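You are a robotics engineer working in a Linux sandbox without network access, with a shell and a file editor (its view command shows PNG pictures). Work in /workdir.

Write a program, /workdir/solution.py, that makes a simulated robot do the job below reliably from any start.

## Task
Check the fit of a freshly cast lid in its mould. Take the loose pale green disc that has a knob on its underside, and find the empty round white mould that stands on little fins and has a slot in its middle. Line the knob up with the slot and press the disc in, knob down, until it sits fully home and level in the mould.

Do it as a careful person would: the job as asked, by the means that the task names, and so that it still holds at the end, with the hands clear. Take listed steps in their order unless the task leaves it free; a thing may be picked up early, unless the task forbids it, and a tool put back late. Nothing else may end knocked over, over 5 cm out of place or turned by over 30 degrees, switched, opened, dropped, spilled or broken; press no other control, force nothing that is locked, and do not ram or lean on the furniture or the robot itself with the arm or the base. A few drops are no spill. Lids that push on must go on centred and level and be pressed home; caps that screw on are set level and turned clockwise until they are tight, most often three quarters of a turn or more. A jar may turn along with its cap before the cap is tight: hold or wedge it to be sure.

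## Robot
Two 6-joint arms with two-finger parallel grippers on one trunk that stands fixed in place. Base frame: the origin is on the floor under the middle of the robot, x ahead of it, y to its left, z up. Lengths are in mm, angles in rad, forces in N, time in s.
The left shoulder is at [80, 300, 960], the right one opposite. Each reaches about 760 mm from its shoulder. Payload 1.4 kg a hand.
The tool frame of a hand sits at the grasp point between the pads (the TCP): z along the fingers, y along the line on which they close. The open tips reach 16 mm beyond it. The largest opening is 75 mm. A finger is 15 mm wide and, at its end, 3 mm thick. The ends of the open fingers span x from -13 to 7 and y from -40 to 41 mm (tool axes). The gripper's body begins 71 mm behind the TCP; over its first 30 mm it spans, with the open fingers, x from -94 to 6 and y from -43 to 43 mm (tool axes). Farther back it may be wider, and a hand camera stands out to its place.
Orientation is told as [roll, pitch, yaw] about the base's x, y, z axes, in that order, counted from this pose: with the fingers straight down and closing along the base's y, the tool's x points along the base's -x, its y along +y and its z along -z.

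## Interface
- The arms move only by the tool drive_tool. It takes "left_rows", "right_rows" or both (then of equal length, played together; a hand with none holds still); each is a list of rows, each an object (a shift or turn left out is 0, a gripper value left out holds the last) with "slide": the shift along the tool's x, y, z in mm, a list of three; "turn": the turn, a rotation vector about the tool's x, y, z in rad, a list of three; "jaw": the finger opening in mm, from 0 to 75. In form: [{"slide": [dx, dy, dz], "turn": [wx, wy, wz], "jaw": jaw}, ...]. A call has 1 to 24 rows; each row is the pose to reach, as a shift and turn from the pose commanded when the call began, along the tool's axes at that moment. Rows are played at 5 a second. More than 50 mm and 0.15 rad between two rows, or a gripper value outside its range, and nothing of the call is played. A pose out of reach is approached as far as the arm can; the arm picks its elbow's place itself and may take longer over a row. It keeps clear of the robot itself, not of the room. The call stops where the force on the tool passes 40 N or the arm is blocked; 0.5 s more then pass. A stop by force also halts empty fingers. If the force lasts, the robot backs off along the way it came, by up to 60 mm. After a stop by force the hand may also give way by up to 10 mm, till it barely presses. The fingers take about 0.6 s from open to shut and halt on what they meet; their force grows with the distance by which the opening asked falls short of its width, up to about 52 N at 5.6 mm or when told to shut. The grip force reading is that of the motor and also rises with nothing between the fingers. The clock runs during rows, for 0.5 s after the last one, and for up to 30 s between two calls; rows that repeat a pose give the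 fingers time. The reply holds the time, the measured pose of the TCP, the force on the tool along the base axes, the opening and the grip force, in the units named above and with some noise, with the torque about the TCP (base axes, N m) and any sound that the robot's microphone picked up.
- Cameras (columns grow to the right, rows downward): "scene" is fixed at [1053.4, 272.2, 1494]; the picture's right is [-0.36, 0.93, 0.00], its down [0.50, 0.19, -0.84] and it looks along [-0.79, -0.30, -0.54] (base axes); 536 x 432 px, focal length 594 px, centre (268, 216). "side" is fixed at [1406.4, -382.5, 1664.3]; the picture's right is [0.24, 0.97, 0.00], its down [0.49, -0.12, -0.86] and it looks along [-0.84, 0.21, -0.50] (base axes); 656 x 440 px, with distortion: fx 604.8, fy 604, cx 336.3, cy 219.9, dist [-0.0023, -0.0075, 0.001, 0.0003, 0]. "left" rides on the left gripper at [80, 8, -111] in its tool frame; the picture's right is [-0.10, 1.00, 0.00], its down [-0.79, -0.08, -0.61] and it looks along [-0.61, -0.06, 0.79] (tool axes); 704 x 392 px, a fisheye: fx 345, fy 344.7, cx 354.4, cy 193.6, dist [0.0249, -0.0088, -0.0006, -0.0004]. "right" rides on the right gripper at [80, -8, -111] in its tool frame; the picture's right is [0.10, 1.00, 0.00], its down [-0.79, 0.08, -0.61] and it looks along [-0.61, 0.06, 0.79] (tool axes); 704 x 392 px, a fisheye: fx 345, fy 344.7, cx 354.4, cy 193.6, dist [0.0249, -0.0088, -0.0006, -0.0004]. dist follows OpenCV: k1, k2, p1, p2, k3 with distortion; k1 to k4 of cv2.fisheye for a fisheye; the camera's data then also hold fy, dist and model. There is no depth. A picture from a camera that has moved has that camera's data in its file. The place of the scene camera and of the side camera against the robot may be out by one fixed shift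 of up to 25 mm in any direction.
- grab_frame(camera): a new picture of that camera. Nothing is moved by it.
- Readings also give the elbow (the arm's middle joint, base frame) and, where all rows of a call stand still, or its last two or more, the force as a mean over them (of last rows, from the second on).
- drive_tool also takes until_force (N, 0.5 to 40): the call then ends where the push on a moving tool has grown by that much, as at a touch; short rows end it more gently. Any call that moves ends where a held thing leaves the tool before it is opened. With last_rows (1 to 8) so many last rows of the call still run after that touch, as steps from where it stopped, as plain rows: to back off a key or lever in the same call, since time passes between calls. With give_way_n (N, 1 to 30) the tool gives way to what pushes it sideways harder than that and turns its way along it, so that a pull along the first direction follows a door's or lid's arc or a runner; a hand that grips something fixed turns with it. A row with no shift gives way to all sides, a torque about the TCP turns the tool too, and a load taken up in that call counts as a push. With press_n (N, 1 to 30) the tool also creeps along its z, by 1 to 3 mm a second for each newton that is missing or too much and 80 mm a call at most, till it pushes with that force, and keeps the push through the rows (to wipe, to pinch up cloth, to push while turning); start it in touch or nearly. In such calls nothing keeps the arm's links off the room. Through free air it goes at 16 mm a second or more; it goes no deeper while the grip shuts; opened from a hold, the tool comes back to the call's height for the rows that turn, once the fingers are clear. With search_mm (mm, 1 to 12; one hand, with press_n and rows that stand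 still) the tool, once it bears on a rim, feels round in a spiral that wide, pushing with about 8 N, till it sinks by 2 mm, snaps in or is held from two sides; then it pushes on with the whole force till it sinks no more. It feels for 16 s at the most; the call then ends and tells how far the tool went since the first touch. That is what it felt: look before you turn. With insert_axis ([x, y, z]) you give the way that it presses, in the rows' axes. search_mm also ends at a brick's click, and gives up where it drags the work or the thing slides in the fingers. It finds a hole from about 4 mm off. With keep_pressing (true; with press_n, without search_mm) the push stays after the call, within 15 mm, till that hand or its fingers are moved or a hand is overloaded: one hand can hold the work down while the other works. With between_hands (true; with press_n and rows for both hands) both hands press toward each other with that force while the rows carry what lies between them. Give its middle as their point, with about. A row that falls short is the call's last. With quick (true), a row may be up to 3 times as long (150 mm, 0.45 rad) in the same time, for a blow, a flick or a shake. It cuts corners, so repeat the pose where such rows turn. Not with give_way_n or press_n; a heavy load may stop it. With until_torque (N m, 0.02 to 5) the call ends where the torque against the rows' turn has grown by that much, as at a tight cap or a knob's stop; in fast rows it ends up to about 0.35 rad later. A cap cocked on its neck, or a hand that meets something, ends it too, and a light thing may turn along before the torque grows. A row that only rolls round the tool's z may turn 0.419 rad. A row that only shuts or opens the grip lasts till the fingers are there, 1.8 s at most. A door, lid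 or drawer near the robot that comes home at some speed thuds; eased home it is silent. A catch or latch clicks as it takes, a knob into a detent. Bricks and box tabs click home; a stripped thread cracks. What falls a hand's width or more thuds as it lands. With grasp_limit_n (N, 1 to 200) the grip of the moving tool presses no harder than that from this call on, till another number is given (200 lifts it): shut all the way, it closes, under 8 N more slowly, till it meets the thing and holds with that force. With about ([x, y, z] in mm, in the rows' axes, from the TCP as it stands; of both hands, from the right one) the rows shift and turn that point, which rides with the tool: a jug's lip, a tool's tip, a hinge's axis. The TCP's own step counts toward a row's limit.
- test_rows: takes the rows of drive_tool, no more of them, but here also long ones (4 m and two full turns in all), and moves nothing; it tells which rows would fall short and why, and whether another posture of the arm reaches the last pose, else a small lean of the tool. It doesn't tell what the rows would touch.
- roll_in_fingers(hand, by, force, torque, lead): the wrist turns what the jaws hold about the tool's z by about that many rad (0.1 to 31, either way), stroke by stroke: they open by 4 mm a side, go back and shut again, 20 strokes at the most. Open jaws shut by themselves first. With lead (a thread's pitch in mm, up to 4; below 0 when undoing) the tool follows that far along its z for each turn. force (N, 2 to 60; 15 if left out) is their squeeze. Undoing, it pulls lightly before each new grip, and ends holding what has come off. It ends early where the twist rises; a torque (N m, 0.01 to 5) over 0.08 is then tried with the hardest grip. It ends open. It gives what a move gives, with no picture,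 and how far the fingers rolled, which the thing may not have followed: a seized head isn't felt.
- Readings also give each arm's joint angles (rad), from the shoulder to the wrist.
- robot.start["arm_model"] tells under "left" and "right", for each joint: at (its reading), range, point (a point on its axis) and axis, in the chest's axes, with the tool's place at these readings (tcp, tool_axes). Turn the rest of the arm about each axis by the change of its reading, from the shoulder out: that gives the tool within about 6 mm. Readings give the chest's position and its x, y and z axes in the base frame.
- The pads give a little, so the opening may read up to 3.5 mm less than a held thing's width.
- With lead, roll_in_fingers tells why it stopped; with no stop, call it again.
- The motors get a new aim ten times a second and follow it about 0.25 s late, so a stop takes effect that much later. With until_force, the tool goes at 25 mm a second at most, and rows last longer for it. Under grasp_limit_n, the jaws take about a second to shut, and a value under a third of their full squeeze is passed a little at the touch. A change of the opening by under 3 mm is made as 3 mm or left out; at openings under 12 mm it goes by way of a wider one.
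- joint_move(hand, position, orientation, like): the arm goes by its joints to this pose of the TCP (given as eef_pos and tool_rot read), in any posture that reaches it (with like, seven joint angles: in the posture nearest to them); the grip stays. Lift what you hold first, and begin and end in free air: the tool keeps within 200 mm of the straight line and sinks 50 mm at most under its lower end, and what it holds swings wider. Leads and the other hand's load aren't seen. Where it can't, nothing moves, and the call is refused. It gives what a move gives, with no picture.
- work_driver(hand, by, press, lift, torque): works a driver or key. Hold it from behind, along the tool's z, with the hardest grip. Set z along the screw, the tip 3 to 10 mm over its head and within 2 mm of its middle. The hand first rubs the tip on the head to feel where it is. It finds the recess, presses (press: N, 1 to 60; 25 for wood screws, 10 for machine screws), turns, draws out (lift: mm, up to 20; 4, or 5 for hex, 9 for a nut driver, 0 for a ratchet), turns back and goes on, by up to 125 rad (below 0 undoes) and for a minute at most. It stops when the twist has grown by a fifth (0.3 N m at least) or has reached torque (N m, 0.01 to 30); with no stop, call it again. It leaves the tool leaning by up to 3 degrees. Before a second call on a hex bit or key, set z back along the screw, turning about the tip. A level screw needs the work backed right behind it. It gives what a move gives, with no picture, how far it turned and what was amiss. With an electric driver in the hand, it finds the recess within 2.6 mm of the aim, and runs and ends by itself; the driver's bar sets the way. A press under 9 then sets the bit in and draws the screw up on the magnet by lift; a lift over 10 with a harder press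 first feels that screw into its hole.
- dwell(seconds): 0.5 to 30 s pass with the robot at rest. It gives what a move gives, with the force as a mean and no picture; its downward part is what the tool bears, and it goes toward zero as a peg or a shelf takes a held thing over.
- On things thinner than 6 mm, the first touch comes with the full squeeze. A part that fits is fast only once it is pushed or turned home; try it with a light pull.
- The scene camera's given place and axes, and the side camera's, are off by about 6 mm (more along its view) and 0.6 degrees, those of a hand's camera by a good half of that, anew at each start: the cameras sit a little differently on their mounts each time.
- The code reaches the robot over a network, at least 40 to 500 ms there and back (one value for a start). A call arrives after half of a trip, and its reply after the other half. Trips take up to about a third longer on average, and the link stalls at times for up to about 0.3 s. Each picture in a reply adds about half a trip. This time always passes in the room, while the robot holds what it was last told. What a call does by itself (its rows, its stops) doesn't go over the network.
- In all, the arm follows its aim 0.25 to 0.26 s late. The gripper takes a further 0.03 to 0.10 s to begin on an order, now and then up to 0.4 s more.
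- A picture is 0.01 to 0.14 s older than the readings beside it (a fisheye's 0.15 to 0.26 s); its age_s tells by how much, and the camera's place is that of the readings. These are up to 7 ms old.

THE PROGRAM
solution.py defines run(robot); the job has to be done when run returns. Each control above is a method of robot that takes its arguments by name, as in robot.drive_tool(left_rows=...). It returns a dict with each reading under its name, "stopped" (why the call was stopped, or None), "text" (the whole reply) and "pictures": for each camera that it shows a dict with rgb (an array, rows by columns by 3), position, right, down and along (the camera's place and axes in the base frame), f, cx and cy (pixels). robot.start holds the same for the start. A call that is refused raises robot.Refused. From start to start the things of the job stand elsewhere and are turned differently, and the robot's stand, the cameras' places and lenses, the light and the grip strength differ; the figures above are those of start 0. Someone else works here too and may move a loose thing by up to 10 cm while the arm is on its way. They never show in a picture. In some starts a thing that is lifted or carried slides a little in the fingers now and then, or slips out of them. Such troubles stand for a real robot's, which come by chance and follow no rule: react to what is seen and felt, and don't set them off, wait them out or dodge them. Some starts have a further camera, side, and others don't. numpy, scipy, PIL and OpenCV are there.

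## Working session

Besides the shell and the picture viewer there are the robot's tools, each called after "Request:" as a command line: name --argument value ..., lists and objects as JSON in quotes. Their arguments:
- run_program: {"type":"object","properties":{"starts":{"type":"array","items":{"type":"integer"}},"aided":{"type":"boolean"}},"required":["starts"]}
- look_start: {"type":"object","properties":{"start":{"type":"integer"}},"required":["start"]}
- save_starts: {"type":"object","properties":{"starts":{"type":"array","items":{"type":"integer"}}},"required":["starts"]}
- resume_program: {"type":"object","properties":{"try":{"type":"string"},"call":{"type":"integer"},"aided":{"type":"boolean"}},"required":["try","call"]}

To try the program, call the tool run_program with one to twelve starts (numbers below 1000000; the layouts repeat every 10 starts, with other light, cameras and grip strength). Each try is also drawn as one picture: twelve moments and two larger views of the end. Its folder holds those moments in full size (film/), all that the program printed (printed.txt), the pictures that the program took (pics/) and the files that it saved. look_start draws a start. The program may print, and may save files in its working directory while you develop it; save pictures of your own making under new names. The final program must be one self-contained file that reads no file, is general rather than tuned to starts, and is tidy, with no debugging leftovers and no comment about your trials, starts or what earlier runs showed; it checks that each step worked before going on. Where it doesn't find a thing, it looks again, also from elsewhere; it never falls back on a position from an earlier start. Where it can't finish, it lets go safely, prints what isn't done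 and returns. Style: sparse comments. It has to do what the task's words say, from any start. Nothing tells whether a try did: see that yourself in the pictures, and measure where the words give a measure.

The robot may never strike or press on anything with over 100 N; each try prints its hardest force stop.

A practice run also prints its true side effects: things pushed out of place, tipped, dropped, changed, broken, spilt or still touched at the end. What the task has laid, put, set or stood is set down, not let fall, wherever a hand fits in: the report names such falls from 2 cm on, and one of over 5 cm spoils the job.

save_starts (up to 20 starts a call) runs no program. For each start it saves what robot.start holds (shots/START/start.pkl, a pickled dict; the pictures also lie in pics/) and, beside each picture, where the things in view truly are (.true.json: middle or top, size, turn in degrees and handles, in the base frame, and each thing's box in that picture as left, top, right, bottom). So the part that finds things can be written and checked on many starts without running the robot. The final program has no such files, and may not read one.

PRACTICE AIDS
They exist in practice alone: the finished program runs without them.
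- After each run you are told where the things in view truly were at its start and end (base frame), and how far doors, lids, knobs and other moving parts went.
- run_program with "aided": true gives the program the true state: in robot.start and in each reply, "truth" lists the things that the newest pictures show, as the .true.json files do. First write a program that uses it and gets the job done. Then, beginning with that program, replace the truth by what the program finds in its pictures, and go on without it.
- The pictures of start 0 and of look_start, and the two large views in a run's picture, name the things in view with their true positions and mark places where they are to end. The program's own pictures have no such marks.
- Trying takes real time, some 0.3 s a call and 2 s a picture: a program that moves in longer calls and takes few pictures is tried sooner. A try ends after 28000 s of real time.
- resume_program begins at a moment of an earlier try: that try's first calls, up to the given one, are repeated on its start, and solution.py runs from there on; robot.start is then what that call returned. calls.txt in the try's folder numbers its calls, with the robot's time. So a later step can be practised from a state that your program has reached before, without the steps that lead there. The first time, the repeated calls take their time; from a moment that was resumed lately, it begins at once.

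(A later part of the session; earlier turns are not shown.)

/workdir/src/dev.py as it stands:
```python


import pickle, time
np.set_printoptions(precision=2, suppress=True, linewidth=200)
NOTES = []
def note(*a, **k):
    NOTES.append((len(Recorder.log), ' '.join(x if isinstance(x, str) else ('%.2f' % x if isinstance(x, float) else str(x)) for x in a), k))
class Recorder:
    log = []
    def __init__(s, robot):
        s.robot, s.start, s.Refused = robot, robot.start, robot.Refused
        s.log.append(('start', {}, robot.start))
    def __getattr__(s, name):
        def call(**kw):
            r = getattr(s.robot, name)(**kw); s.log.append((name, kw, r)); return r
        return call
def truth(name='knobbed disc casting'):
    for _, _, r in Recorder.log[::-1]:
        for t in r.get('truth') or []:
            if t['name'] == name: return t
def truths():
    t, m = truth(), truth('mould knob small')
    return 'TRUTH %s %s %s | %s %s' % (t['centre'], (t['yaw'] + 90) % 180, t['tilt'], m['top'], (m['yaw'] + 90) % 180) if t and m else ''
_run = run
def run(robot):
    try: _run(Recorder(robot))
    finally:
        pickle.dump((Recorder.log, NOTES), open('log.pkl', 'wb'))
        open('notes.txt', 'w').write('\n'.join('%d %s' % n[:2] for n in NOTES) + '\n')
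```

```bash
cd /workdir; ls; wc -l src/*.py; cat mk.sh; cat src/a_geom.py src/b_vision.py
```

```text
base.py
crops.py
e1.py
e2.py
e3.py
e3fits.pkl
ed.py
ev.py
feas.py
kin.py
lib0.py
mfits.pkl
mk.sh
mkx.sh
ov.py
pics
replay.py
replay2.py
runs
seat_rows.pkl
shape.py
sheet.py
shots
sm.py
sol_018.py
sol_019.py
sol_020.py
sol_v1.py
solution.py
src
src_old
start0
t1.py
t10.py
t11.py
t12.py
t13.py
t2.py
t20.py
t21.py
t22.py
t23.py
t24.py
t25.py
t26.py
t27.py
t3.py
t4.py
t5.py
t6.py
t7.py
t8.py
t9.py
t_held0.py
t_held1.py
t_held2.py
t_hv.py
t_reach.py
t_sc.py
t_search.py
t_seat.py
t_seat2.py
t_var.py
ts.sh
v
vis.py
  117 src/a_geom.py
  285 src/b_vision.py
  193 src/c_world.py
  277 src/d_sight.py
   29 src/dev.py
  589 src/e_job.py
   17 src/x1.py
   89 src/x2.py
   71 src/x3.py
   41 src/x4.py
   15 src/x5.py
 1723 total
cat src/a_geom.py src/b_vision.py src/c_world.py src/d_sight.py src/$1 src/dev.py > solution.py
"""Seat the knobbed disc in its slotted mould. Lengths in mm, angles in rad, poses are 4 x 4 matrices."""
import copy
import math

import cv2
import numpy as np
from numpy.linalg import inv, norm

# The disc: origin in its top face, x along the knob, which is half an ellipse.
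DISC_R, DISC_T, KNOB_LONG, KNOB_DEEP, KNOB_THICK = 35.25, 4.5, 14.65, 21.75, 2.44
TIPPED = math.atan2(KNOB_DEEP, DISC_R - 2.7)
# The mould: origin in the plane of its rim, x along the slot.
MOULD_R, MOULD_H, PLATE_T, BEVEL, RECESS_R, RECESS_D = 48.0, 34.9, 9.35, 1.9, 35.4, 4.75
SLOT_LONG, SLOT_WIDE, FIN_R, FIN_THICK = 15.6, 3.15, 47.0, 2.4
# The robot.
UPPER_ARM, FOREARM, WRIST_LINK, FOREARM_BEND, MAX_STRETCH = 264.0, 252.2, 74.0, math.atan2(60, 245), 509.0
WRIST_TO_TCP = np.array([44, 0, 166.3])
JOINT_RANGE = np.array([[-2.5, -1.535, 0.04, -1.535, -1.535, -2.059], [2.5, 2.059, 3.05, 1.535, 1.535, 2.059]])
FINGER = np.array([[-35.7, 1.2, -20], [-6.0, -0.2, 13.2], [5.5, 0.2, 15.7], [6.75, 2.6, 15.5], [6.85, 7.55, -12.4],
                   [6.9, 21.15, -45]])
FINGERTIP = np.array([6.3, 0, 15.6])
OPEN = 75.0
BENCH_GUESS = 900.0

X, Y, Z = np.eye(3)
SHOULDER = np.eye(6)[1]
DOWN = np.diag([-1.0, 1, -1])
deg = math.radians


def rot(w):
    return cv2.Rodrigues(np.asarray(w, float))[0]


def pose(p=(0, 0, 0), R=np.eye(3)):
    T = np.eye(4)
    T[:3, :3], T[:3, 3] = R, p
    return T


def turn(w):
    return pose(R=rot(w))


def raised(T, height):
    return pose(Z * height) @ T


def backed(T, distance):
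    return T @ pose(-Z * distance)


def twist(x):
    return pose(x[:3], rot(x[3:]))


def diff(A, B):
    """The twist that takes A to B, in A's axes."""
    D = inv(A) @ B
    return np.concatenate([D[:3, 3], cv2.Rodrigues(D[:3, :3])[0].ravel()])


def apply(T, P):
    return P @ T[:3, :3].T + T[:3, 3]


def unit(v):
    return v / np.maximum(norm(v, axis=-1, keepdims=True), 1e-9)


def heading(a):
    return np.array([math.cos(a), math.sin(a), 0])


def leaning(azimuth, tilt):
    """The tool's axes with the fingers leaning out by tilt towards azimuth."""
    return rot(Z * azimuth) @ rot(-Y * tilt) @ DOWN


def slope(T):
    return math.acos(np.clip(T[2, 2], -1, 1))


def low_side(T):
    return math.atan2(T[1, 2], T[0, 2])


def forward(q, base):
    swing, pitch = rot(Z * q[0]), q[1] + q[2] + q[3] - math.pi
    angles, links = np.array([q[1], q[1] + q[2] - FOREARM_BEND, pitch]), [UPPER_ARM, FOREARM, -WRIST_LINK]
    R = swing @ rot(Y * pitch) @ rot(X * q[4]) @ rot(Z * q[5]) @ DOWN
    return pose(base + swing @ [20 + np.sin(angles) @ links, 0, np.cos(angles) @ links] + R @ WRIST_TO_TCP, R)


def inverse(T, base):
    """Joint angles for tool poses, and by how much each pose lies beyond the stretched arm."""
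    x, y, z = np.moveaxis(T[..., :3, 3] - T[..., :3, :3] @ WRIST_TO_TCP - base, -1, 0)
    swing, M = np.arctan2(y, x), T[..., :3, :3] @ DOWN
    c, s = np.cos(swing)[..., None], np.sin(swing)[..., None]
    out, side = c * M[..., 0, :] + s * M[..., 1, :], c * M[..., 1, :] - s * M[..., 0, :]
    pitch = np.arctan2(out[..., 2], M[..., 2, 2])
    r, z = np.hypot(x, y) - 20 + WRIST_LINK * np.sin(pitch), z + WRIST_LINK * np.cos(pitch)
    far = np.hypot(r, z)
    d = np.clip(far, 20, UPPER_ARM + FOREARM - 0.01)
    shoulder = np.arctan2(r, z) - np.arccos((UPPER_ARM ** 2 + d * d - FOREARM ** 2) / (2 * UPPER_ARM * d))
    elbow = FOREARM_BEND + np.arccos((d * d - UPPER_ARM ** 2 - FOREARM ** 2) / (2 * UPPER_ARM * FOREARM))
    wrist = [pitch - shoulder - elbow + math.pi, np.arcsin(np.clip(-side[..., 2], -1, 1)), np.arctan2(side[..., 0], side[..., 1])]
    return np.stack([swing, shoulder, elbow] + wrist, -1), np.maximum(0.0, far - d)


def joint_room(q):
    """How far the arm is from its limits, roughly in mm."""
    bend = np.maximum(0, q[..., 2] - FOREARM_BEND)
    stretch = np.sqrt(UPPER_ARM ** 2 + FOREARM ** 2 + 2 * UPPER_ARM * FOREARM * np.cos(bend))
    return np.minimum(MAX_STRETCH - stretch, 150 * np.minimum(q - JOINT_RANGE[0], JOINT_RANGE[1] - q).min(-1))


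# An outline model maps the eye's place to rows of point (3), tangent (3), weight and polarity.

def edge(P, T, weight=1.0, polarity=0):
    return np.column_stack([P, T, np.broadcast_to(weight, len(P)), np.full(len(P), polarity)])


def segment(a, b, n):
    a, b = np.array(a, float), np.array(b, float)
    return a + np.outer((np.arange(n) + 0.5) / n, b - a), np.tile((b - a) / n, (n, 1))


def crossing(P, eye, z):
    """Radius at which the line of sight to P crosses the level z; nan if it doesn't."""
    s = (z - P[:, 2]) / (eye[2] - P[:, 2] + 1e-9)
    return np.where((s > 0) & (s < 1), norm((P + s[:, None] * (eye - P))[:, :2], axis=1), np.nan)


RING = np.array([heading(a) for a in (np.arange(120) + 0.5) * math.pi / 60])
ROUND = np.cross(Z, RING) * math.pi / 60
ARCH = np.array([[KNOB_LONG * math.cos(a), 0, -DISC_T - KNOB_DEEP * math.sin(a)] for a in np.linspace(0, math.pi, 41)])


def mould_model(eye):
    P = RING * RECESS_R
    far = ((P - eye) * RING).sum(1) > 0.15 * norm(eye)
    floor = P - Z * RECESS_D
    parts = [edge(P, ROUND * RECESS_R, far & (eye[2] > 8), 1),
             edge(floor, ROUND * RECESS_R, far & (crossing(floor, eye, 0) < RECESS_R - 0.3), -1)]
    corners = np.array([[1, 1, 1], [-1, 1, 1], [-1, -1, 1], [1, -1, 1], [1, 1, 1]]) * [SLOT_LONG, SLOT_WIDE, -RECESS_D]
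    for i in range(4):
        P, T = segment(corners[i], corners[i + 1], 4 if i % 2 else 16)
        parts.append(edge(P, T, 1.5 * (crossing(P, eye, 0) < RECESS_R - 1), 1))
    r = MOULD_R - BEVEL
    for z, up in ((-BEVEL, 1), (BEVEL - PLATE_T, -1)):
        P = RING * r + Z * z
        a, b = ((eye - P) * RING).sum(1), (eye[2] - z) * up
        graze = np.arctan2(b, a) - np.sign(b) * np.arccos(np.clip(BEVEL / np.hypot(a, b), 0, 1))
        P = P + BEVEL * (RING * np.cos(graze)[:, None] + np.outer(np.sin(graze) * up, Z))
        parts.append(edge(P, ROUND * r, 0.7 * ((graze > 0) & (graze < math.pi / 2))))
    parts.append(flanks(eye, MOULD_R, -BEVEL, BEVEL - PLATE_T))
    for k in range(4):
        Q = rot(Z * k * math.pi / 2)
        e = eye @ Q
        for y in (FIN_THICK, -FIN_THICK):
            for upright, (P, T) in enumerate([segment((25, y, -MOULD_H), (FIN_R, y, -MOULD_H), 10),
                                              segment((FIN_R, y, 1 - MOULD_H), (FIN_R, y, -PLATE_T - 1), 12)]):
                facing = e[1] * np.sign(y) > FIN_THICK + 2 or (upright and e[0] > FIN_R)
                behind = (e[0] < 0) & (abs(y + P[:, 0] / (P[:, 0] - e[0] + 1e-9) * (e[1] - y)) < FIN_R + 2)
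                behind |= crossing(P, e, 1.5 - PLATE_T) < MOULD_R + 1
                parts.append(edge(P @ Q.T, T @ Q.T, 0.7 * (facing & ~behind)))
    return np.vstack(parts)


def flanks(eye, r, top, bottom):
    a, b = math.atan2(eye[1], eye[0]), math.acos(min(1, r / (norm(eye[:2]) + 1e-9)))
    return np.vstack([edge(*segment(p + Z * top, p + Z * bottom, 4), 1.5) for p in (r * heading(a + b), r * heading(a - b))])


def plate_model(eye):
    P = RING * DISC_R
    near = ((eye - P) * RING).sum(1) > 0
    return np.vstack([edge(P, ROUND * DISC_R, near | (eye[2] > 0)),
                      edge(P - Z * DISC_T, ROUND * DISC_R, near | (eye[2] < -DISC_T)),
                      flanks(eye, DISC_R, -0.6, 0.6 - DISC_T)])


def knob_model(eye):
    T, parts = np.diff(ARCH, axis=0), []
    for side in (1, -1):
        P = ARCH[1:] - T / 2 + Y * side * KNOB_THICK
        face, band = eye[1] * side > KNOB_THICK, ((eye - P) * np.cross(T, Y)).sum(1) > 0
        under_plate = crossing(P, eye, -DISC_T) < DISC_R + 1
        parts.append(edge(P, T, (face | band) * np.where(face & band, 0.6, 1) * ~under_plate))
    return np.vstack(parts)


def disc_model(eye):
    return np.vstack([plate_model(eye), knob_model(eye)])


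def held_model(eye):
    """Seen edge on, the disc tells its distance by its width alone."""
    return np.vstack([disc_model(eye)] + [flanks(eye, DISC_R, -0.6, 0.6 - DISC_T)] * 3)


def surround_model(eye):
    return edge(RING * MOULD_R - Z * BEVEL, ROUND * MOULD_R)


def finger_model(jaw):
    parts = []
    for side in (1, -1):
        V = (FINGER + Y * jaw / 2) * [1, side, 1]
        parts += [edge(*segment(*V[i:i + 2][::side], n), 1, -1) for i, n in enumerate((20, 6, 4, 14, 14))]
    return lambda eye: np.vstack(parts)


def in_mould(P):
    r, z = np.hypot(P[..., 0], P[..., 1]), P[..., 2]
    return (r < MOULD_R + 0.5) & (z > -PLATE_T) & (z < 0.3) & ~((r < RECESS_R - 0.3) & (z > 0.3 - RECESS_D))


def in_disc(P):
    x, y, z = np.moveaxis(P, -1, 0)
    knob = (abs(y) < KNOB_THICK + 1.5) & (np.hypot(x / (KNOB_LONG + 1), (z + DISC_T) / (KNOB_DEEP + 1)) < 1)
    return (z < 1) & (knob | (np.hypot(x, y) < DISC_R + 1) & (z > -DISC_T - 1))


class Fit:
    """A model's pose in a camera's frame; score is the share of its visible outline that lies on edges."""

    def __init__(self, T, score=0.0, mass=0.0, seen=0.0, info=np.zeros((6, 6))):
        self.T, self.score, self.mass, self.seen, self.info = T, score, mass, seen, info


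def stiffness(shift, angle):
    return np.diag(1 / np.concatenate([np.broadcast_to(shift, 3), np.broadcast_to(angle, 3)]) ** 2.0)


class View:
    PAD = 200

    def __init__(self, picture):
        self.rgb = np.asarray(picture["rgb"]).astype(np.float32)
        U, _, V = np.linalg.svd(np.column_stack([picture["right"], picture["down"], picture["along"]]))
        self.given = pose(picture["position"], U @ V)
        self.f = np.array([picture["f"], picture.get("fy", picture["f"])])
        self.centre = np.array([picture["cx"], picture["cy"]])
        self.fisheye = picture.get("model") == "fisheye"
        dist = list(picture.get("dist", [0, 0]))
        self.lens = (dist if self.fisheye else dist[:2])[::-1] + [1]
        mix = np.array([[0.3, 0.5, 0.2], [-0.5, 1, -0.5], [0.4, 0, -0.4]], np.float32)
        self.tones = cv2.GaussianBlur(self.rgb @ mix.T, (0, 0), 0.7)
        self.tones[..., 1:] = 1.5 * cv2.GaussianBlur(self.tones[..., 1:], (0, 0), 1.0)
        self.gx, self.gy = cv2.Scharr(self.tones, -1, 1, 0) / 32, cv2.Scharr(self.tones, -1, 0, 1) / 32
        self.noise = float(np.median(abs(self.gx[..., 0])))
        red, green, blue = np.log(cv2.GaussianBlur(self.rgb, (0, 0), 1.2) + 4).transpose(2, 0, 1)
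        green, bench = green - (red + blue) / 2, self.tones[..., 0] >= np.percentile(self.tones[..., 0], 75)
        self.green, self.light = green - np.median(green[bench]), self.tones[..., 0] / np.median(self.tones[bench, 0])
        self.blown = cv2.erode(np.uint8(cv2.blur(self.rgb, (3, 3)).min(2) > 246), np.ones((3, 3)))
        self.free = np.zeros(self.rgb.shape[:2], np.uint8)
        self.free[3:-3, 3:-3] = 2
        self.mount, self.jaw, self.solids, self.maps = np.eye(4), 0.0, {}, None

    def project(self, P):
        r = np.maximum(np.hypot(P[..., 0], P[..., 1]), 1e-9)
        t = np.arctan2(r, P[..., 2]) if self.fisheye else r / np.maximum(P[..., 2], 1)
        return P[..., :2] * (t * np.polyval(self.lens, np.minimum(t, 2) ** 2) / r)[..., None] * self.f + self.centre

    def ray(self, uv):
        x = (uv - self.centre) / self.f
        t = d = max(norm(x), 1e-9)
        for _ in range(4):
            t = d / np.polyval(self.lens, min(t, 2) ** 2)
        t = t if self.fisheye else math.atan(t)
        return np.append(x * math.sin(t) / d, math.cos(t))

    def mask_hand(self, mount, jaw):
        """In free, 0 is out of sight, 1 a finger and 2 open view."""
        self.mount, self.jaw = mount, jaw
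        finger = np.vstack([[-45, 1, -58], FINGER, [7, 26, -58]]) + Y * jaw / 2
        body = np.array([[11, -72, -54], [11, 72, -54], [11, 72, -110], [11, -72, -110]])
        for V, value in ((finger, 1), (finger * [1, -1, 1], 1), (body, 0)):
            P = np.vstack([segment(a, b, 12)[0] for a, b in zip(V, np.roll(V, 1, 0))])
            shape = cv2.fillPoly(np.zeros_like(self.free), [np.int32(self.project(apply(inv(mount), P)))], 1)
            covered = cv2.dilate(shape, np.ones((9, 9))) > 0
            self.free[covered] = np.minimum(self.free[covered], value)

    def without_mould(self, T):
        """This view with the edges of the mould at T wiped out: its recess has the very outline of the disc."""
        other, wiped = copy.copy(self), np.ones(self.free.shape, np.float32)
        for r, z in ((RECESS_R, 0), (RECESS_R, -RECESS_D), (MOULD_R - 0.5, -0.5), (MOULD_R - 0.5, 0.5 - PLATE_T)):
            cv2.polylines(wiped, [np.int32(16 * self.project(apply(T, RING * r + Z * z)))], True, 0, 3, shift=4)
        other.gx, other.gy, other.free = self.gx * wiped[..., None], self.gy * wiped[..., None], self.free * np.uint8(wiped)
        other.maps, other.solids = None, {in_mould: T}
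        return other

    def at(self, image, uv):
        i = np.round(uv).astype(int)
        return image[np.clip(i[..., 1], 0, image.shape[0] - 1), np.clip(i[..., 0], 0, image.shape[1] - 1)]

    def sample(self, image, P):
        """The image's values at those of the points that are in open view."""
        uv = self.project(P)
        return self.at(image, uv)[self.visible(P, uv) & (P[:, 2] > 0)]

    def patches(self, mask, camera, level, smallest, largest):
        """Places, on the given level, of the patches in mask whose length lies within the bounds."""
        _, _, boxes, middles = cv2.connectedComponentsWithStats(np.uint8(mask & (self.free == 2)))
        for box, uv in zip(boxes[1:], middles[1:]):
            ray = camera[:3, :3] @ self.ray(uv)
            far = (level - camera[2, 3]) / min(ray[2], -1e-3)
            if box[4] > 4 and far > 60 and smallest < max(box[2:4]) * far / self.f[0] < largest:
                yield camera[:3, 3] + far * ray

    def outline(self, model, T):
        E = model(inv(T)[:3, 3])
        E = E[E[:, 6] > 0]
        P = apply(T, E[:, :3])
        uv = self.project(P)
        d = (self.project(P + 0.01 * E[:, 3:6] @ T[:3, :3].T) - uv) * 100
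        return E[:, :3], uv, unit(d)[:, ::-1] * [-1, 1], E[:, 6] * np.minimum(1, norm(d, axis=1) / 2), E[:, 7]

    def visible(self, P, uv):
        between_fingers = abs(apply(self.mount, P)[:, 1]) < self.jaw / 2 + 2.5
        ok = self.at(self.free, uv) + between_fingers >= 2
        for inside, T in self.solids.items():
            ok &= ~inside(apply(inv(T), P[:, None] - unit(P)[:, None] * np.arange(0, 105, 3)[:, None])).any(1)
        return ok

    def peaks(self, uv, normal, polarity, reach):
        """Offsets and strengths of the edges along each normal."""
        d = np.arange(-reach, reach + 0.01, 0.5)
        grids = [np.float32((uv + normal[:, ::-1] * [k, -k])[:, None] + normal[:, None] * d[:, None]) for k in (-1.7, 0, 1.7)]
        gx, gy = (sum(cv2.remap(g, grid, None, cv2.INTER_CUBIC) for grid in grids) / 3 for g in (self.gx, self.gy))
        nx, ny = normal.T[:, :, None, None]
        across, along = gx * nx + gy * ny, norm(gy * nx - gx * ny, axis=2)[:, 1:-1]
        g = np.where(polarity[:, None] != 0, np.maximum(0, across[..., 0] * polarity[:, None]), norm(across, axis=2))
        left, mid, right = g[:, :-2], g[:, 1:-1], g[:, 2:]
        peak = (mid > left) & (mid >= right)
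        offset = d[1:-1] + peak * 0.25 * (left - right) / np.minimum(left - 2 * mid + right, -1e-6)
        q = np.maximum(mid - 1.5 * along, 0) ** 2
        return offset, peak * q / (q + (1 + 2.1 * self.noise) ** 2)

    def refine(self, model, T, prior=stiffness(30, 0.2), widths=(3, 2, 1.3, 0.9, 0.6), guess=None):
        guess = T if guess is None else guess
        for width in widths:
            P, uv, normal, weight, polarity = self.outline(model, T)
            ok = self.visible(apply(T, P), uv)
            if ok.sum() < 15:
                return Fit(T)
            seen = weight[ok].sum() / weight.sum()
            P, uv, normal, weight, polarity = P[ok], uv[ok], normal[ok], weight[ok], polarity[ok]
            J = np.column_stack([((self.project(apply(T @ twist(e * 1e-4), P)) - uv) * normal).sum(1) * 1e4 for e in np.eye(6)])
            offset, strength = self.peaks(uv, normal, polarity, math.ceil(2.5 * width) + 1)
            x, back = np.zeros(6), prior @ diff(T, guess)
            for _ in range(6):
                match = strength * np.exp(-0.5 * ((offset - (J @ x)[:, None]) / width) ** 2)
                total = match.sum(1)
                W = weight * total / (total + 0.25) / max(width, 1) ** 2
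                info = J.T @ (J * W[:, None])
                x = np.linalg.solve(info + prior, J.T @ (W * (match * offset).sum(1) / (total + 1e-9)) + back)
            T = T @ twist(x)
        # Where the picture is blown out, no edge is to be expected.
        mass, due = float(weight @ match.max(1)), float(weight @ (1 - 0.75 * self.at(self.blown, uv)))
        return Fit(T, mass / due, mass, seen, info)

    def evidence(self, model, T, width=0.7):
        """Outline found on edges, less a charge for outline that is missing."""
        P, uv, normal, weight, polarity = self.outline(model, T)
        if not len(P):
            return 0.0
        offset, strength = self.peaks(uv, normal, polarity, 3)
        match = (strength * np.exp(-0.5 * (offset / width) ** 2)).max(1)
        return float((weight * self.visible(apply(T, P), uv)) @ (match - 0.25))

    def edge_maps(self):
        if self.maps is None:
            self.maps = []
            for c, s, _ in (heading(k * math.pi / 12) for k in range(12)):
                across, along, row = self.gx * c + self.gy * s, norm(self.gy * c - self.gx * s, axis=2), []
                for g in (norm(across, axis=2), across[..., 0], -across[..., 0]):
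                    q = np.maximum(g - 2 * along, 0) ** 2
                    q = (q / (q + (1 + 3 * self.noise) ** 2) * (self.free == 2)).astype(np.float32)
                    q = cv2.GaussianBlur(cv2.dilate(q, np.ones((3, 3))), (0, 0), 1.0)
                    row.append(np.pad((q - 0.6 * cv2.blur(q, (21, 21)))[::2, ::2], self.PAD))
                self.maps.append(row)
        return self.maps

    def slide(self, model, T, reach):
        """Shift the outline over the picture, by up to reach pixels, to where it fits best."""
        _, uv, normal, weight, polarity = self.outline(model, T)
        maps, r = self.edge_maps(), int(min(reach / 2, self.PAD / 2))
        way = np.round(np.arctan2(normal[:, 1], normal[:, 0]) * 12 / math.pi).astype(int) % 24
        kind = (polarity * np.where(way >= 12, -1, 1)).astype(int)
        votes = np.zeros((2 * r + 1, 2 * r + 1), np.float32)
        for (u, v), k, j, w in zip((np.round(uv / 2).astype(int) + self.PAD).tolist(), way % 12, kind, np.float32(weight)):
            m = maps[k][j]
            if r <= u < m.shape[1] - r and r <= v < m.shape[0] - r:
                votes += w * m[v - r:v + r + 1, u - r:u + r + 1]
        v, u = np.unravel_index(votes.argmax(), votes.shape)
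        middle = self.project(T[:3, 3])
        return votes.max() / weight.sum(), turn(np.cross(self.ray(middle), self.ray(middle + [2 * (u - r), 2 * (v - r)]))) @ T
```

```bash
cd /workdir; cat src/c_world.py src/d_sight.py
```

```text
class Setback(Exception):
    """A step didn't work; the job is taken up again from a fresh look."""


class Estimate:
    """Kalman filter over each arm's joint errors (a fixed and a wandering part), the bench height and the things."""
    BENCH, MOULD, DISC = 24, slice(25, 28), slice(28, 33)
    WANDER, PLAY = deg(0.4), deg(0.08)

    def __init__(self):
        arm = [deg(1.5)] + [deg(2.8)] * 5 + [self.WANDER] * 6
        self.x, self.P = np.zeros(33), np.diag(np.array(arm * 2 + [6] + [0] * 8) ** 2)
        self.x[self.BENCH] = BENCH_GUESS

    def reset(self, part, value, spread):
        self.x[part], self.P[part], self.P[:, part] = value, 0, 0
        self.P[part, part] = np.diag(np.square(spread))

    def moved(self, first, way):
        part, keep = slice(first + 6, first + 12), math.exp(-way / 1.5)
        self.x[part] *= keep
        self.P[part] *= keep
        self.P[:, part] *= keep
        self.P[part, part] += np.eye(6) * (self.WANDER ** 2 * (1 - keep ** 2) + self.PLAY ** 2 * min(1, way / 0.01))

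    def linearise(self, seen):
        T = seen(self.x)
        return T, np.column_stack([diff(T, seen(self.x + e * 1e-3)) * 1e3 for e in np.eye(len(self.x))])

    def predict(self, seen):
        T, J = self.linearise(seen)
        return T, J @ self.P @ J.T

    def update(self, seen, T, noise):
        before = self.x
        for _ in range(3):
            G, J = self.linearise(seen)
            gain = self.P @ J.T @ inv(J @ self.P @ J.T + noise)
            self.x = before + gain @ (diff(G, T) + J @ (self.x - before))
        self.P = self.P - gain @ J @ self.P
        self.P = (self.P + self.P.T) / 2


class Arm:
    """Takes true tool poses and drives the joints to them, pushing through their friction."""
    FRICTION = np.array([4, 12, 12, 12, 8, 7]) * 1e-3
    STIFFNESS = np.array([80, 80, 80, 13, 13, 13]) * 1e3

    def __init__(self, robot, side, estimate):
        self.robot, self.side, self.estimate = robot, side, estimate
        self.first, self.sign = (0, 1) if side == "left" else (12, -1)
        self.base = np.round(robot.start["chest position"], -1) + [60, 300 * self.sign, 0]
        self.q, self.parked = None, False
        self.read(robot.start)
        self.aim, self.lag = self.q, np.array([self.FRICTION, -self.FRICTION])
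        picture = robot.grab_frame(camera=side)["pictures"][side]
        self.mount, self.mount_score = inv(forward(self.q, self.base)) @ View(picture).given, 0.0
        self.view(picture)

    def read(self, reply):
        """The tool's pose and the joint angles are both read coarsely; together they are finer."""
        roll, pitch, yaw = reply[self.side + "_tool_rot"]
        q = inverse(pose(reply[self.side + "_eef_pos"], rot(Z * yaw) @ rot(Y * pitch) @ rot(X * roll) @ DOWN), self.base)[0]
        a = reply[self.side + "_joint angles"]
        gap = np.array([-self.sign * a[0], a[1], a[3], a[4], self.sign * (a[5] - math.pi / 2), self.sign * a[6]]) - q
        if abs(gap).max() < 0.03:
            J = np.column_stack([diff(forward(q, self.base), forward(q + e * 1e-3, self.base)) * 1e3 for e in np.eye(6)])
            q = q + np.linalg.solve(J.T @ stiffness(0.2, 1e-3) @ J * 6e-4 ** 2 + np.eye(6), gap)
        if self.q is not None:
            self.estimate.moved(self.first, norm(q - self.q))
        self.q, self.jaw, self.reply = q, reply[self.side + "_gripper_width"], reply

    def view(self, picture=None):
        """A picture of the hand's camera. The open fingers in it tell how the camera sits on its mount."""
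        view = View(picture or self.robot.grab_frame(camera=self.side)["pictures"][self.side])
        if self.jaw > OPEN - 1 and self.mount_score < 0.88:
            fit = view.refine(finger_model(self.jaw), inv(self.mount), stiffness(7, 0.005), (12, 8, 5, 3, 2, 1.2, 0.7))
            if fit.score > max(0.55, self.mount_score):
                self.mount, self.mount_score = inv(fit.T), fit.score
        view.mask_hand(self.mount, self.jaw)
        return view

    def errors(self, x=None):
        x = self.estimate.x if x is None else x
        return x[self.first:self.first + 6] + x[self.first + 6:self.first + 12]

    def pose_at(self, q, x=None):
        return forward(q + self.errors(x), self.base)

    def tool(self):
        return self.pose_at(self.q)

    def camera(self, x=None):
        return self.pose_at(self.q, x) @ self.mount

    def solve(self, T):
        q, beyond = inverse(T, self.base)
        q = q - self.errors()
        return q, joint_room(q) - beyond

    def room(self, T):
        return self.solve(T)[1]

    def joints(self, T):
        q, room = self.solve(T)
        if room < 0:
            raise Setback("a pose is out of the %s arm's reach" % self.side)
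        return q

    def azimuth(self, p):
        return math.atan2(p[1] - self.base[1], p[0] - self.base[0])

    def distance(self, p):
        return norm(p[:2] - self.base[:2])

    def jacobian(self, q, point):
        return np.column_stack([apply(self.pose_at(q + e * 1e-3), point) - apply(self.pose_at(q), point) for e in np.eye(6)]) * 1e3

    def divide(self, knots, pace, angle):
        path = []
        for a, b in zip(knots, knots[1:]):
            d = diff(forward(a, self.base), forward(b, self.base))
            path += list(np.linspace(a, b, 1 + math.ceil(max(norm(d[:3]) / pace, norm(d[3:]) / angle, 0.01)))[1:])
        return path

    def send(self, aims, jaw=None):
        aims = self.divide([self.aim] + aims, 45, 0.135)
        for i in range(0, len(aims), 24):
            start, rows = forward(self.aim, self.base), []
            for q in aims[i:i + 24]:
                d = diff(start, forward(q, self.base))
                rows.append({"slide": d[:3].tolist(), "turn": d[3:].tolist(), **({} if jaw is None else {"jaw": jaw})})
            self.read(self.robot.drive_tool(**{self.side + "_rows": rows}))
            self.aim, self.parked, stopped = q, False, self.reply["stopped"]
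            if stopped:
                self.settle()
                raise Setback("the %s arm was stopped: %s" % (self.side, stopped))

    def settle(self):
        """Bring the arm's command to where the arm is."""
        reply, self.aim = self.reply, self.q
        if "now the measured one" not in reply["text"]:
            self.read(self.robot.joint_move(hand=self.side, position=list(reply[self.side + "_eef_pos"]),
                                            orientation=list(reply[self.side + "_tool_rot"]),
                                            like=list(reply[self.side + "_joint angles"])))

    def follow(self, knots, pace=30.0, jaw=None, free=True):
        """Pass through the joint angles at pace mm a row. In free air, what is left short tunes the push."""
        path = self.divide([self.q] + list(knots), pace, min(0.1, pace / 200))
        marks, n = np.vstack([self.q, path]), len(path)
        ways = [np.sign(d) * (abs(d) > 1.5e-3) for d in (marks[min(i + 3, n)] - marks[max(i - 2, 0)] for i in range(n))]
        rest = np.clip(self.lag.mean(0), -self.FRICTION / 3, self.FRICTION / 3)
        aims = [q + np.select([way > 0, way < 0], list(self.lag), rest) for q, way in zip(path, ways)]
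        self.send(aims + aims[-1:] * 2 + [path[-1] + rest], jaw)
        short = path[-1] - self.q
        note('moved', self.side, n, np.round(short * 1e3), 'jaw', self.jaw)
        if free and abs(short).max() > 0.06:
            self.settle()
            raise Setback("the %s arm fell short of its goal" % self.side)
        if free:
            share = 0.15 * abs(ways[-1]) + 0.35 * np.clip([ways[-1], -ways[-1]], 0, 1)
            self.lag = np.clip(self.lag + share * np.clip(short, -0.008, 0.008), -2.5 * self.FRICTION, 2.5 * self.FRICTION)

    def go(self, goal, pace=8.0, **options):
        """A straight line to the goal."""
        here, end = self.tool(), self.joints(goal)
        d = diff(here, goal)
        n = math.ceil(norm(d[:3]) / max(pace, 15) + 0.01)
        q, room = self.solve(np.array([here @ twist(d * i / n) for i in range(1, n + 1)]))
        self.follow(list(q[:-1][room[:-1] > 0]) + [end], pace, **options)

    def trim(self, point, shift, free=True):
        """Shift a point by the wrist alone, which is far finer than the whole arm. Given x and y only, z is left open."""
        J = self.jacobian(self.q, apply(inv(self.tool()), point))[:len(shift), 3:5]
        self.follow([self.q + np.r_[0, 0, 0, np.linalg.lstsq(J, shift, rcond=0.1)[0], 0]], 4, free=free)

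    def lift(self, height, pace=8.0, free=False):
        """Up or down by the shoulder alone, which needs no room to reach."""
        self.follow([self.q + SHOULDER * height / self.jacobian(self.q, FINGERTIP)[2, 1]], pace, free=free)

    def push(self, poses, forces):
        """Pass through the poses, aiming so far beyond each that the soft joints bear on the fingertips with its force."""
        aims = []
        for T, force in zip(poses, forces):
            q = self.joints(T)
            give = self.jacobian(q, FINGERTIP).T @ force / self.STIFFNESS
            aims.append(q + self.lag.mean(0) + give + np.clip(give / 2, -self.FRICTION / 2, self.FRICTION / 2))
        self.send(aims)

    def fingers(self, jaw):
        self.send([self.aim] * 4, jaw)


SPINS = np.arange(60) * math.pi / 60
GRIP = np.array([1.5, 0, 9.5])
KNOB_TIP = -Z * (DISC_T + KNOB_DEEP)
FACE = np.vstack([RING[::4] * 12, RING[::2] * 27])
# Ways for the disc to rest, as tilt and height of its top's middle above the bench.
UPRIGHT = (0.0, -KNOB_TIP[2])
TIPPED_OVER = (TIPPED, DISC_R * math.sin(TIPPED) + DISC_T * math.cos(TIPPED))
IN_MOULD = [(deg(tilt), MOULD_H + height) for tilt, height in ((0, 0), (4.5, 2), (0, 10), (12, 7))]
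ON_MOULD = [(deg(tilt), MOULD_H + height) for tilt, height in ((0, 21.5), (14, 9), (26, 19), (35, 19))]


def resting(x, y, side, tilt, z):
    return pose([x, y, z], rot(tilt * np.cross(Z, heading(side))))


def best_fit(view, model, guesses, reach, prior, keep=4, anchor=None):
    """The best fit within reach pixels of the guesses. Colour tells the disc from its shadow."""
    def likely(T):
        return model is mould_model or pale_green(view, T)

    def slide(T):
        tries = (view.slide(model, T, r) for r in (reach, reach / 3))
        return next((s for s in tries if likely(s[1])), (-1, T))

    slid = sorted(map(slide, guesses), key=lambda s: -s[0])[:keep]
    starts = [view.slide(model, T, 8)[1] for _, T in slid] + ([] if anchor is None else [anchor])
    return max((view.refine(model, T, prior, guess=anchor) for T in starts), key=lambda fit: fit.mass * likely(fit.T))


def best_turn(view, model, fit, angles, prior):
    fits = [view.refine(model, fit.T @ turn(Z * a), prior, (2, 1.3, 0.9, 0.6)) for a in angles]
    return max(fits + [fit], key=lambda f: f.mass)


def knob_votes(view, T):
    """Evidence for each of SPINS as the knob's direction in the plate's frame T."""
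    prior = stiffness(1.5, [0.02, 0.02, 1e-4])
    return np.array([view.evidence(knob_model, view.refine(disc_model, T @ turn(Z * a), prior, (1.2, 0.7)).T) for a in SPINS])


def peak(votes):
    i = int(votes.argmax())
    left, mid, right = votes.take([i - 1, i, i + 1], mode="wrap")
    return SPINS[i] + SPINS[1] * 0.5 * (left - right) / min(left - 2 * mid + right, -1e-6)


def glaring(view, T):
    """Whether the plate at T is so overexposed that little colour is left to tell."""
    return np.median(view.sample(view.rgb, apply(T, FACE))[:, 1]) >= 250


def pale_green(view, T):
    green = view.sample(view.green, apply(T, FACE))
    return len(green) > 20 and (-0.01 if glaring(view, T) else 0.045) < np.median(green) < 0.25


def fills(view, T, M):
    """Whether the plate at T is one green face that ends inside the rim of the mould at M."""
    view.solids = {in_disc: T}
    rim = view.sample(view.green, apply(M, RING * 42))
    view.solids = {in_mould: M}
    green, light = (view.sample(image, apply(T, np.vstack([FACE, RING * 30]))) for image in (view.green, view.light))
    if min(len(rim), len(green)) < 20 or not pale_green(view, T):
        return False
    contrast = np.percentile(green, 8) - np.percentile(rim, 90)
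    return contrast > (-0.012 if glaring(view, T) else 0.01) and np.percentile(light, 8) > 0.69 * np.percentile(light, 92)


def dark_slot(view, T):
    slot = view.sample(view.light, apply(T, segment([-11, 0, -RECESS_D], [11, 0, -RECESS_D], 12)[0]))
    floor = view.sample(view.light, apply(T, RING * 22 - Z * RECESS_D))
    return len(slot) > 5 and len(floor) > 30 and np.median(slot) < 0.87 * np.percentile(floor, 20)


class Scene:
    """Where the mould and the disc are."""

    def __init__(self, robot):
        self.robot, self.estimate, self.random = robot, Estimate(), np.random.default_rng(0)
        self.arms = [Arm(robot, side, self.estimate) for side in ("left", "right")]
        self.upright, self.votes, self.held = True, np.zeros(len(SPINS)), None

    def bench(self):
        return self.estimate.x[Estimate.BENCH]

    def mould(self, x=None):
        x = self.estimate.x if x is None else x
        px, py, yaw = x[Estimate.MOULD]
        return pose([px, py, x[Estimate.BENCH] + MOULD_H], rot(Z * yaw))

    def plate(self, x=None):
        x = self.estimate.x if x is None else x
        return raised(resting(*x[Estimate.DISC]), x[Estimate.BENCH])

    def disc(self):
        return self.plate() @ turn(Z * peak(self.votes))

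    def knob_known(self):
        return self.votes.max() - np.roll(self.votes, -self.votes.argmax())[5:-4].max() > 5

    def to_mould(self, p):
        return norm(p[:2] - self.mould()[:2, 3])

    def within_reach(self, p):
        return p[0] > 280 and min(arm.distance(p) for arm in self.arms) < 830

    def fixed_views(self):
        names = [name for name in ("scene", "side") if name in self.robot.start["pictures"]]
        return [View(self.robot.grab_frame(camera=name)["pictures"][name]) for name in names]

    def guess_mould(self, M, spread):
        self.estimate.reset(Estimate.MOULD, [*M[:2, 3], math.atan2(M[1, 0], M[0, 0])], [spread, spread, spread / 150])

    def guess_disc(self, D, spread):
        """On the bare bench the disc can only stand upright or lie tipped; at the mould it can rest in many ways."""
        free = self.to_mould(D[:3, 3]) < 85
        self.upright = slope(D) < TIPPED / 2 and not free
        rest = (slope(D), D[2, 3] - self.bench()) if free else UPRIGHT if self.upright else TIPPED_OVER
        self.estimate.reset(Estimate.DISC, [*D[:2, 3], low_side(D), *rest], [spread, spread, 0.2, 0.06 * free, 0.4 * spread * free])
        self.votes = np.zeros(len(SPINS))

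    def search_mould(self, view, camera):
        """Scores and poses of what fits the mould around a dark slot."""
        around = cv2.morphologyEx(view.light, cv2.MORPH_CLOSE, np.ones((15, 15)))
        view.solids, found = {}, []
        for p in view.patches((view.light < 0.85 * around) & (around > 0.7), camera, self.bench() + MOULD_H, 8, 45):
            if self.within_reach(p):
                guesses = [inv(camera) @ pose(p, rot(Z * a)) for a in SPINS[::6]]
                fit = best_fit(view, mould_model, guesses, 10, stiffness(8, [0.03, 0.03, 0.2]), 2)
                if fit.score > 0.4 and dark_slot(view, fit.T):
                    found.append((fit.score, camera @ fit.T))
        return found

    def search_disc(self, view, camera, near, radius):
        """Scores and poses of what fits the disc at the pale green patches and isn't set in another mould."""
        view.solids, found = {in_mould: inv(camera) @ self.mould()}, []
        eye, prior = camera[:3, 3], stiffness(8, 0.02 + 0.05 * view.fisheye)

        def under(p, height):
            return eye + (p - eye) * (self.bench() + height - eye[2]) / (p[2] - eye[2])

        def guesses(p, rests, sides=12, lower=0):
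            return [inv(camera) @ resting(*under(p, height - lower)[:2], side, tilt, self.bench() + height) @ turn(Z * (side + math.pi / 2))
                    for tilt, height in rests for side in np.arange(sides if tilt else 1) * 2 * math.pi / sides]

        green = (view.green > np.where(view.rgb[..., 1] > 245, 0.02, 0.04)) & (view.green < 0.25) & (view.light > 0.35)
        for p in view.patches(green, camera, self.bench() + UPRIGHT[1], 30, 130):
            if not self.within_reach(p) or norm(p[:2] - near[:2]) > radius:
                continue
            if min(self.to_mould(p), self.to_mould(under(p, MOULD_H + 15))) < 80:
                clean = view.without_mould(view.solids[in_mould])
                fits = [best_fit(clean, disc_model if rest[0] else plate_model, guesses(p, [rest], 24) + guesses(p, [rest], 24, 10),
                                 24, stiffness(6, 0.04), 6) for rest in [UPRIGHT, TIPPED_OVER] + ON_MOULD]
            else:
                fits = [best_fit(view, plate_model, guesses(p, [UPRIGHT, TIPPED_OVER]), 14 + 16 * view.fisheye, prior, 5)]
                level = best_fit(view, plate_model, guesses(p, [UPRIGHT]), 14, prior)
                if view.refine(surround_model, level.T, stiffness(1.5, 0.02), (2, 1.3, 0.9, 0.6)).score > 0.48:
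                    continue
            for fit in fits:
                D = camera @ fit.T
                note('patch', p, 'score', fit.score, 'tilt', math.degrees(slope(D)), 'z', D[2, 3], pale_green(view, fit.T), T=fit.T, model='plate_model')
                if fit.score > (0.38 if len(fits) == 1 else 0.28) and pale_green(view, fit.T):
                    found.append((fit.score - 0.1 * slope(D) - norm(p[:2] - near[:2]) / 4000, D))
        return found

    def best_in_all(self, views, near):
        """At the mould one picture can mislead; the disc's pose that fits all of them best."""
        found = [D for view, camera in views for _, D in self.search_disc(view, camera, near, 120)]
        views = [(view.without_mould(inv(camera) @ self.mould()), inv(camera)) for view, camera in views]

        def support(D):
            fits = [view.refine(plate_model, C @ D, stiffness(2, 0.03), (5, 3, 2, 1.3, 0.9, 0.6)) for view, C in views]
            return sum(fit.score * fit.seen * pale_green(view, fit.T) for fit, (view, _) in zip(fits, views))

        best = max(found, key=support, default=None)
        note('support', None if best is None else (support(best), best[:3, 3], math.degrees(slope(best))), truths())
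        return best if best is not None and support(best) > 0.25 * len(views) else None

    def track(self, arm, view, where, model, least=0.35):
        """Look for a thing where it is expected and learn from what is seen. Returns its fit, or None."""
        def seen(x):
            return inv(arm.camera(x)) @ where(x)

        G, spread = self.estimate.predict(seen)
        if G[2, 3] < 30:
            return None
        spread = spread + inv(stiffness(0.5, 0.007))
        pixels = math.sqrt(np.trace(spread[:3, :3])) * view.f[0] / norm(G[:3, 3])
        samples = self.random.multivariate_normal(np.zeros(6), spread, int(min(60, 2 * pixels)))
        guesses = [G] + [G @ twist(s) for s in samples]
        fit = best_fit(view, model, guesses, 10 + 2.5 * pixels, inv(4 * spread), 4 if pixels > 6 else 1, G)
        if model is mould_model:
            steps = min(15, 1 + int(math.sqrt(spread[5, 5]) / deg(1.2)))
            fit = best_turn(view, model, fit, deg(3 if steps < 15 else 6) * np.arange(-steps, steps + 1), stiffness(5, 0.04))
        noise = inv(fit.info + stiffness(100, 1)) + inv(stiffness(0.15, [0.006, 0.006, 0.006 if model is mould_model else 10]))
        miss = diff(G, fit.T)
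        odd = miss @ inv(spread + noise) @ miss
        note(model.__name__, 'score', fit.score, 'seen', fit.seen, 'px', pixels, 'odd', odd, miss * [1, 1, 1, 57, 57, 57], T=fit.T, model=model.__name__)
        if fit.score < least + 0.07 * (pixels > 8) or fit.seen < 0.3 or odd > 40:
            return None
        if model is plate_model and not pale_green(view, fit.T):
            note('not green')
            return None
        self.estimate.update(seen, fit.T, noise)
        return fit

    def see_mould(self, arm, view):
        view.solids = {}
        if self.held is not None:
            view.solids = {in_disc: inv(arm.mount) @ self.held}
        elif self.to_mould(self.plate()[:3, 3]) < 75:
            view.solids = {in_disc: inv(arm.camera()) @ self.disc()}
            return self.track(arm, view, self.mould, mould_model, 0.23)
        return self.track(arm, view, self.mould, mould_model)

    def see_disc(self, arm, view):
        view.solids = {in_mould: inv(arm.camera()) @ self.mould()}
        if self.to_mould(self.plate()[:3, 3]) < 50:
            view = view.without_mould(view.solids[in_mould])
        fit = self.track(arm, view, self.plate, plate_model, 0.35 if self.upright else 0.3)
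        if fit:
            G = inv(arm.camera()) @ self.plate()
            self.votes += knob_votes(view, fit.T @ turn(-Z * diff(G, fit.T)[5]))
            note('spin', math.degrees(math.atan2(*self.disc()[1::-1, 0])) % 180, self.votes.max(), self.knob_known())
        return fit

    def see_held(self, arm, view):
        """Fit the disc between the fingers. It may have slid on the pads, but a fit that stays put is preferred."""
        view.solids = {in_mould: inv(arm.camera()) @ self.mould()}
        G = inv(arm.mount) @ self.held

        def slid(T, x, z, roll, pitch):
            return inv(arm.mount) @ pose(GRIP) @ twist([x, 0, z, roll, pitch, 0]) @ pose(-GRIP) @ arm.mount @ T

        def best(fits):
            return max(fits, key=lambda f: f.score * f.seen - 0.05 * min(1, norm(diff(G, f.T)[:3]) / 5))

        def polish(T):
            return view.refine(held_model, T, stiffness(2, [0.04, 0.04, 0.015]), (1.4, 0.9, 0.6, 0.6))

        fit = polish(G)
        for spread, tries in ((1, 14), (2.2, 40)):
            starts = [slid(G, *s) for s in self.random.normal(size=(tries, 4)) * [2.5, 2.5, 0.02, 0.06] * spread]
            prior = stiffness(4 * spread, np.array([0.08, 0.08, 0.04]) * spread)
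            found = best(view.refine(held_model, T, prior, (4, 2.5, 1.5, 0.9), G) for T in starts)
            for T in (found.T, fit.T):
                fit = best([fit] + [polish(slid(T, -0.6 * far, 0.8 * far, 0, pitch)) for far in (-2, 2) for pitch in (-0.02, 0.02)])
            note('held', spread, fit.score, fit.seen, diff(G, fit.T) * [1, 1, 1, 57, 57, 57], T=fit.T, model='disc_model')
            if fit.score > 0.6:
                break
        if fit.score < 0.38:
            return None
        self.held = arm.mount @ fit.T
        return fit

    def see_seated(self, arm, view):
        """The pose, in the mould's frame, of a disc that lies in it; None if none is seen there."""
        self.guess_disc(raised(self.mould(), 2), 2)
        mould = self.see_mould(arm, view)
        if not mould:
            return None
        view.solids, prior = {in_mould: mould.T}, stiffness([1.2, 1.2, 3], 0.08)
        guesses = [mould.T @ resting(0, 0, side, tilt, height - MOULD_H)
                   for tilt, height in IN_MOULD for side in (2 * SPINS[::6] if tilt else [0])]
        for fit in sorted([view.refine(plate_model, T, prior) for T in guesses], key=lambda f: -f.mass):
            D = inv(mould.T) @ fit.T
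            # Distance is the least sure part of the fit; the recess fixes it.
            ray = unit(D[:3, 3] - inv(mould.T)[:3, 3])
            D[:3, 3] -= ray * np.clip(D[:2, 3] @ ray[:2] / (ray[:2] @ ray[:2]), -4, 4)
            least = 0.25 if D[2, 3] < 3.5 and slope(D) < deg(6.5) else 0.48
            if fit.score > least and slope(D) < deg(14) and fills(view, fit.T, mould.T):
                note('seated', fit.score, fit.seen, D[:3, 3], math.degrees(slope(D)), math.degrees(low_side(self.mould() @ D)), T=fit.T, model='plate_model')
                self.guess_disc(self.mould() @ D, 2)
                return D
        return None
```

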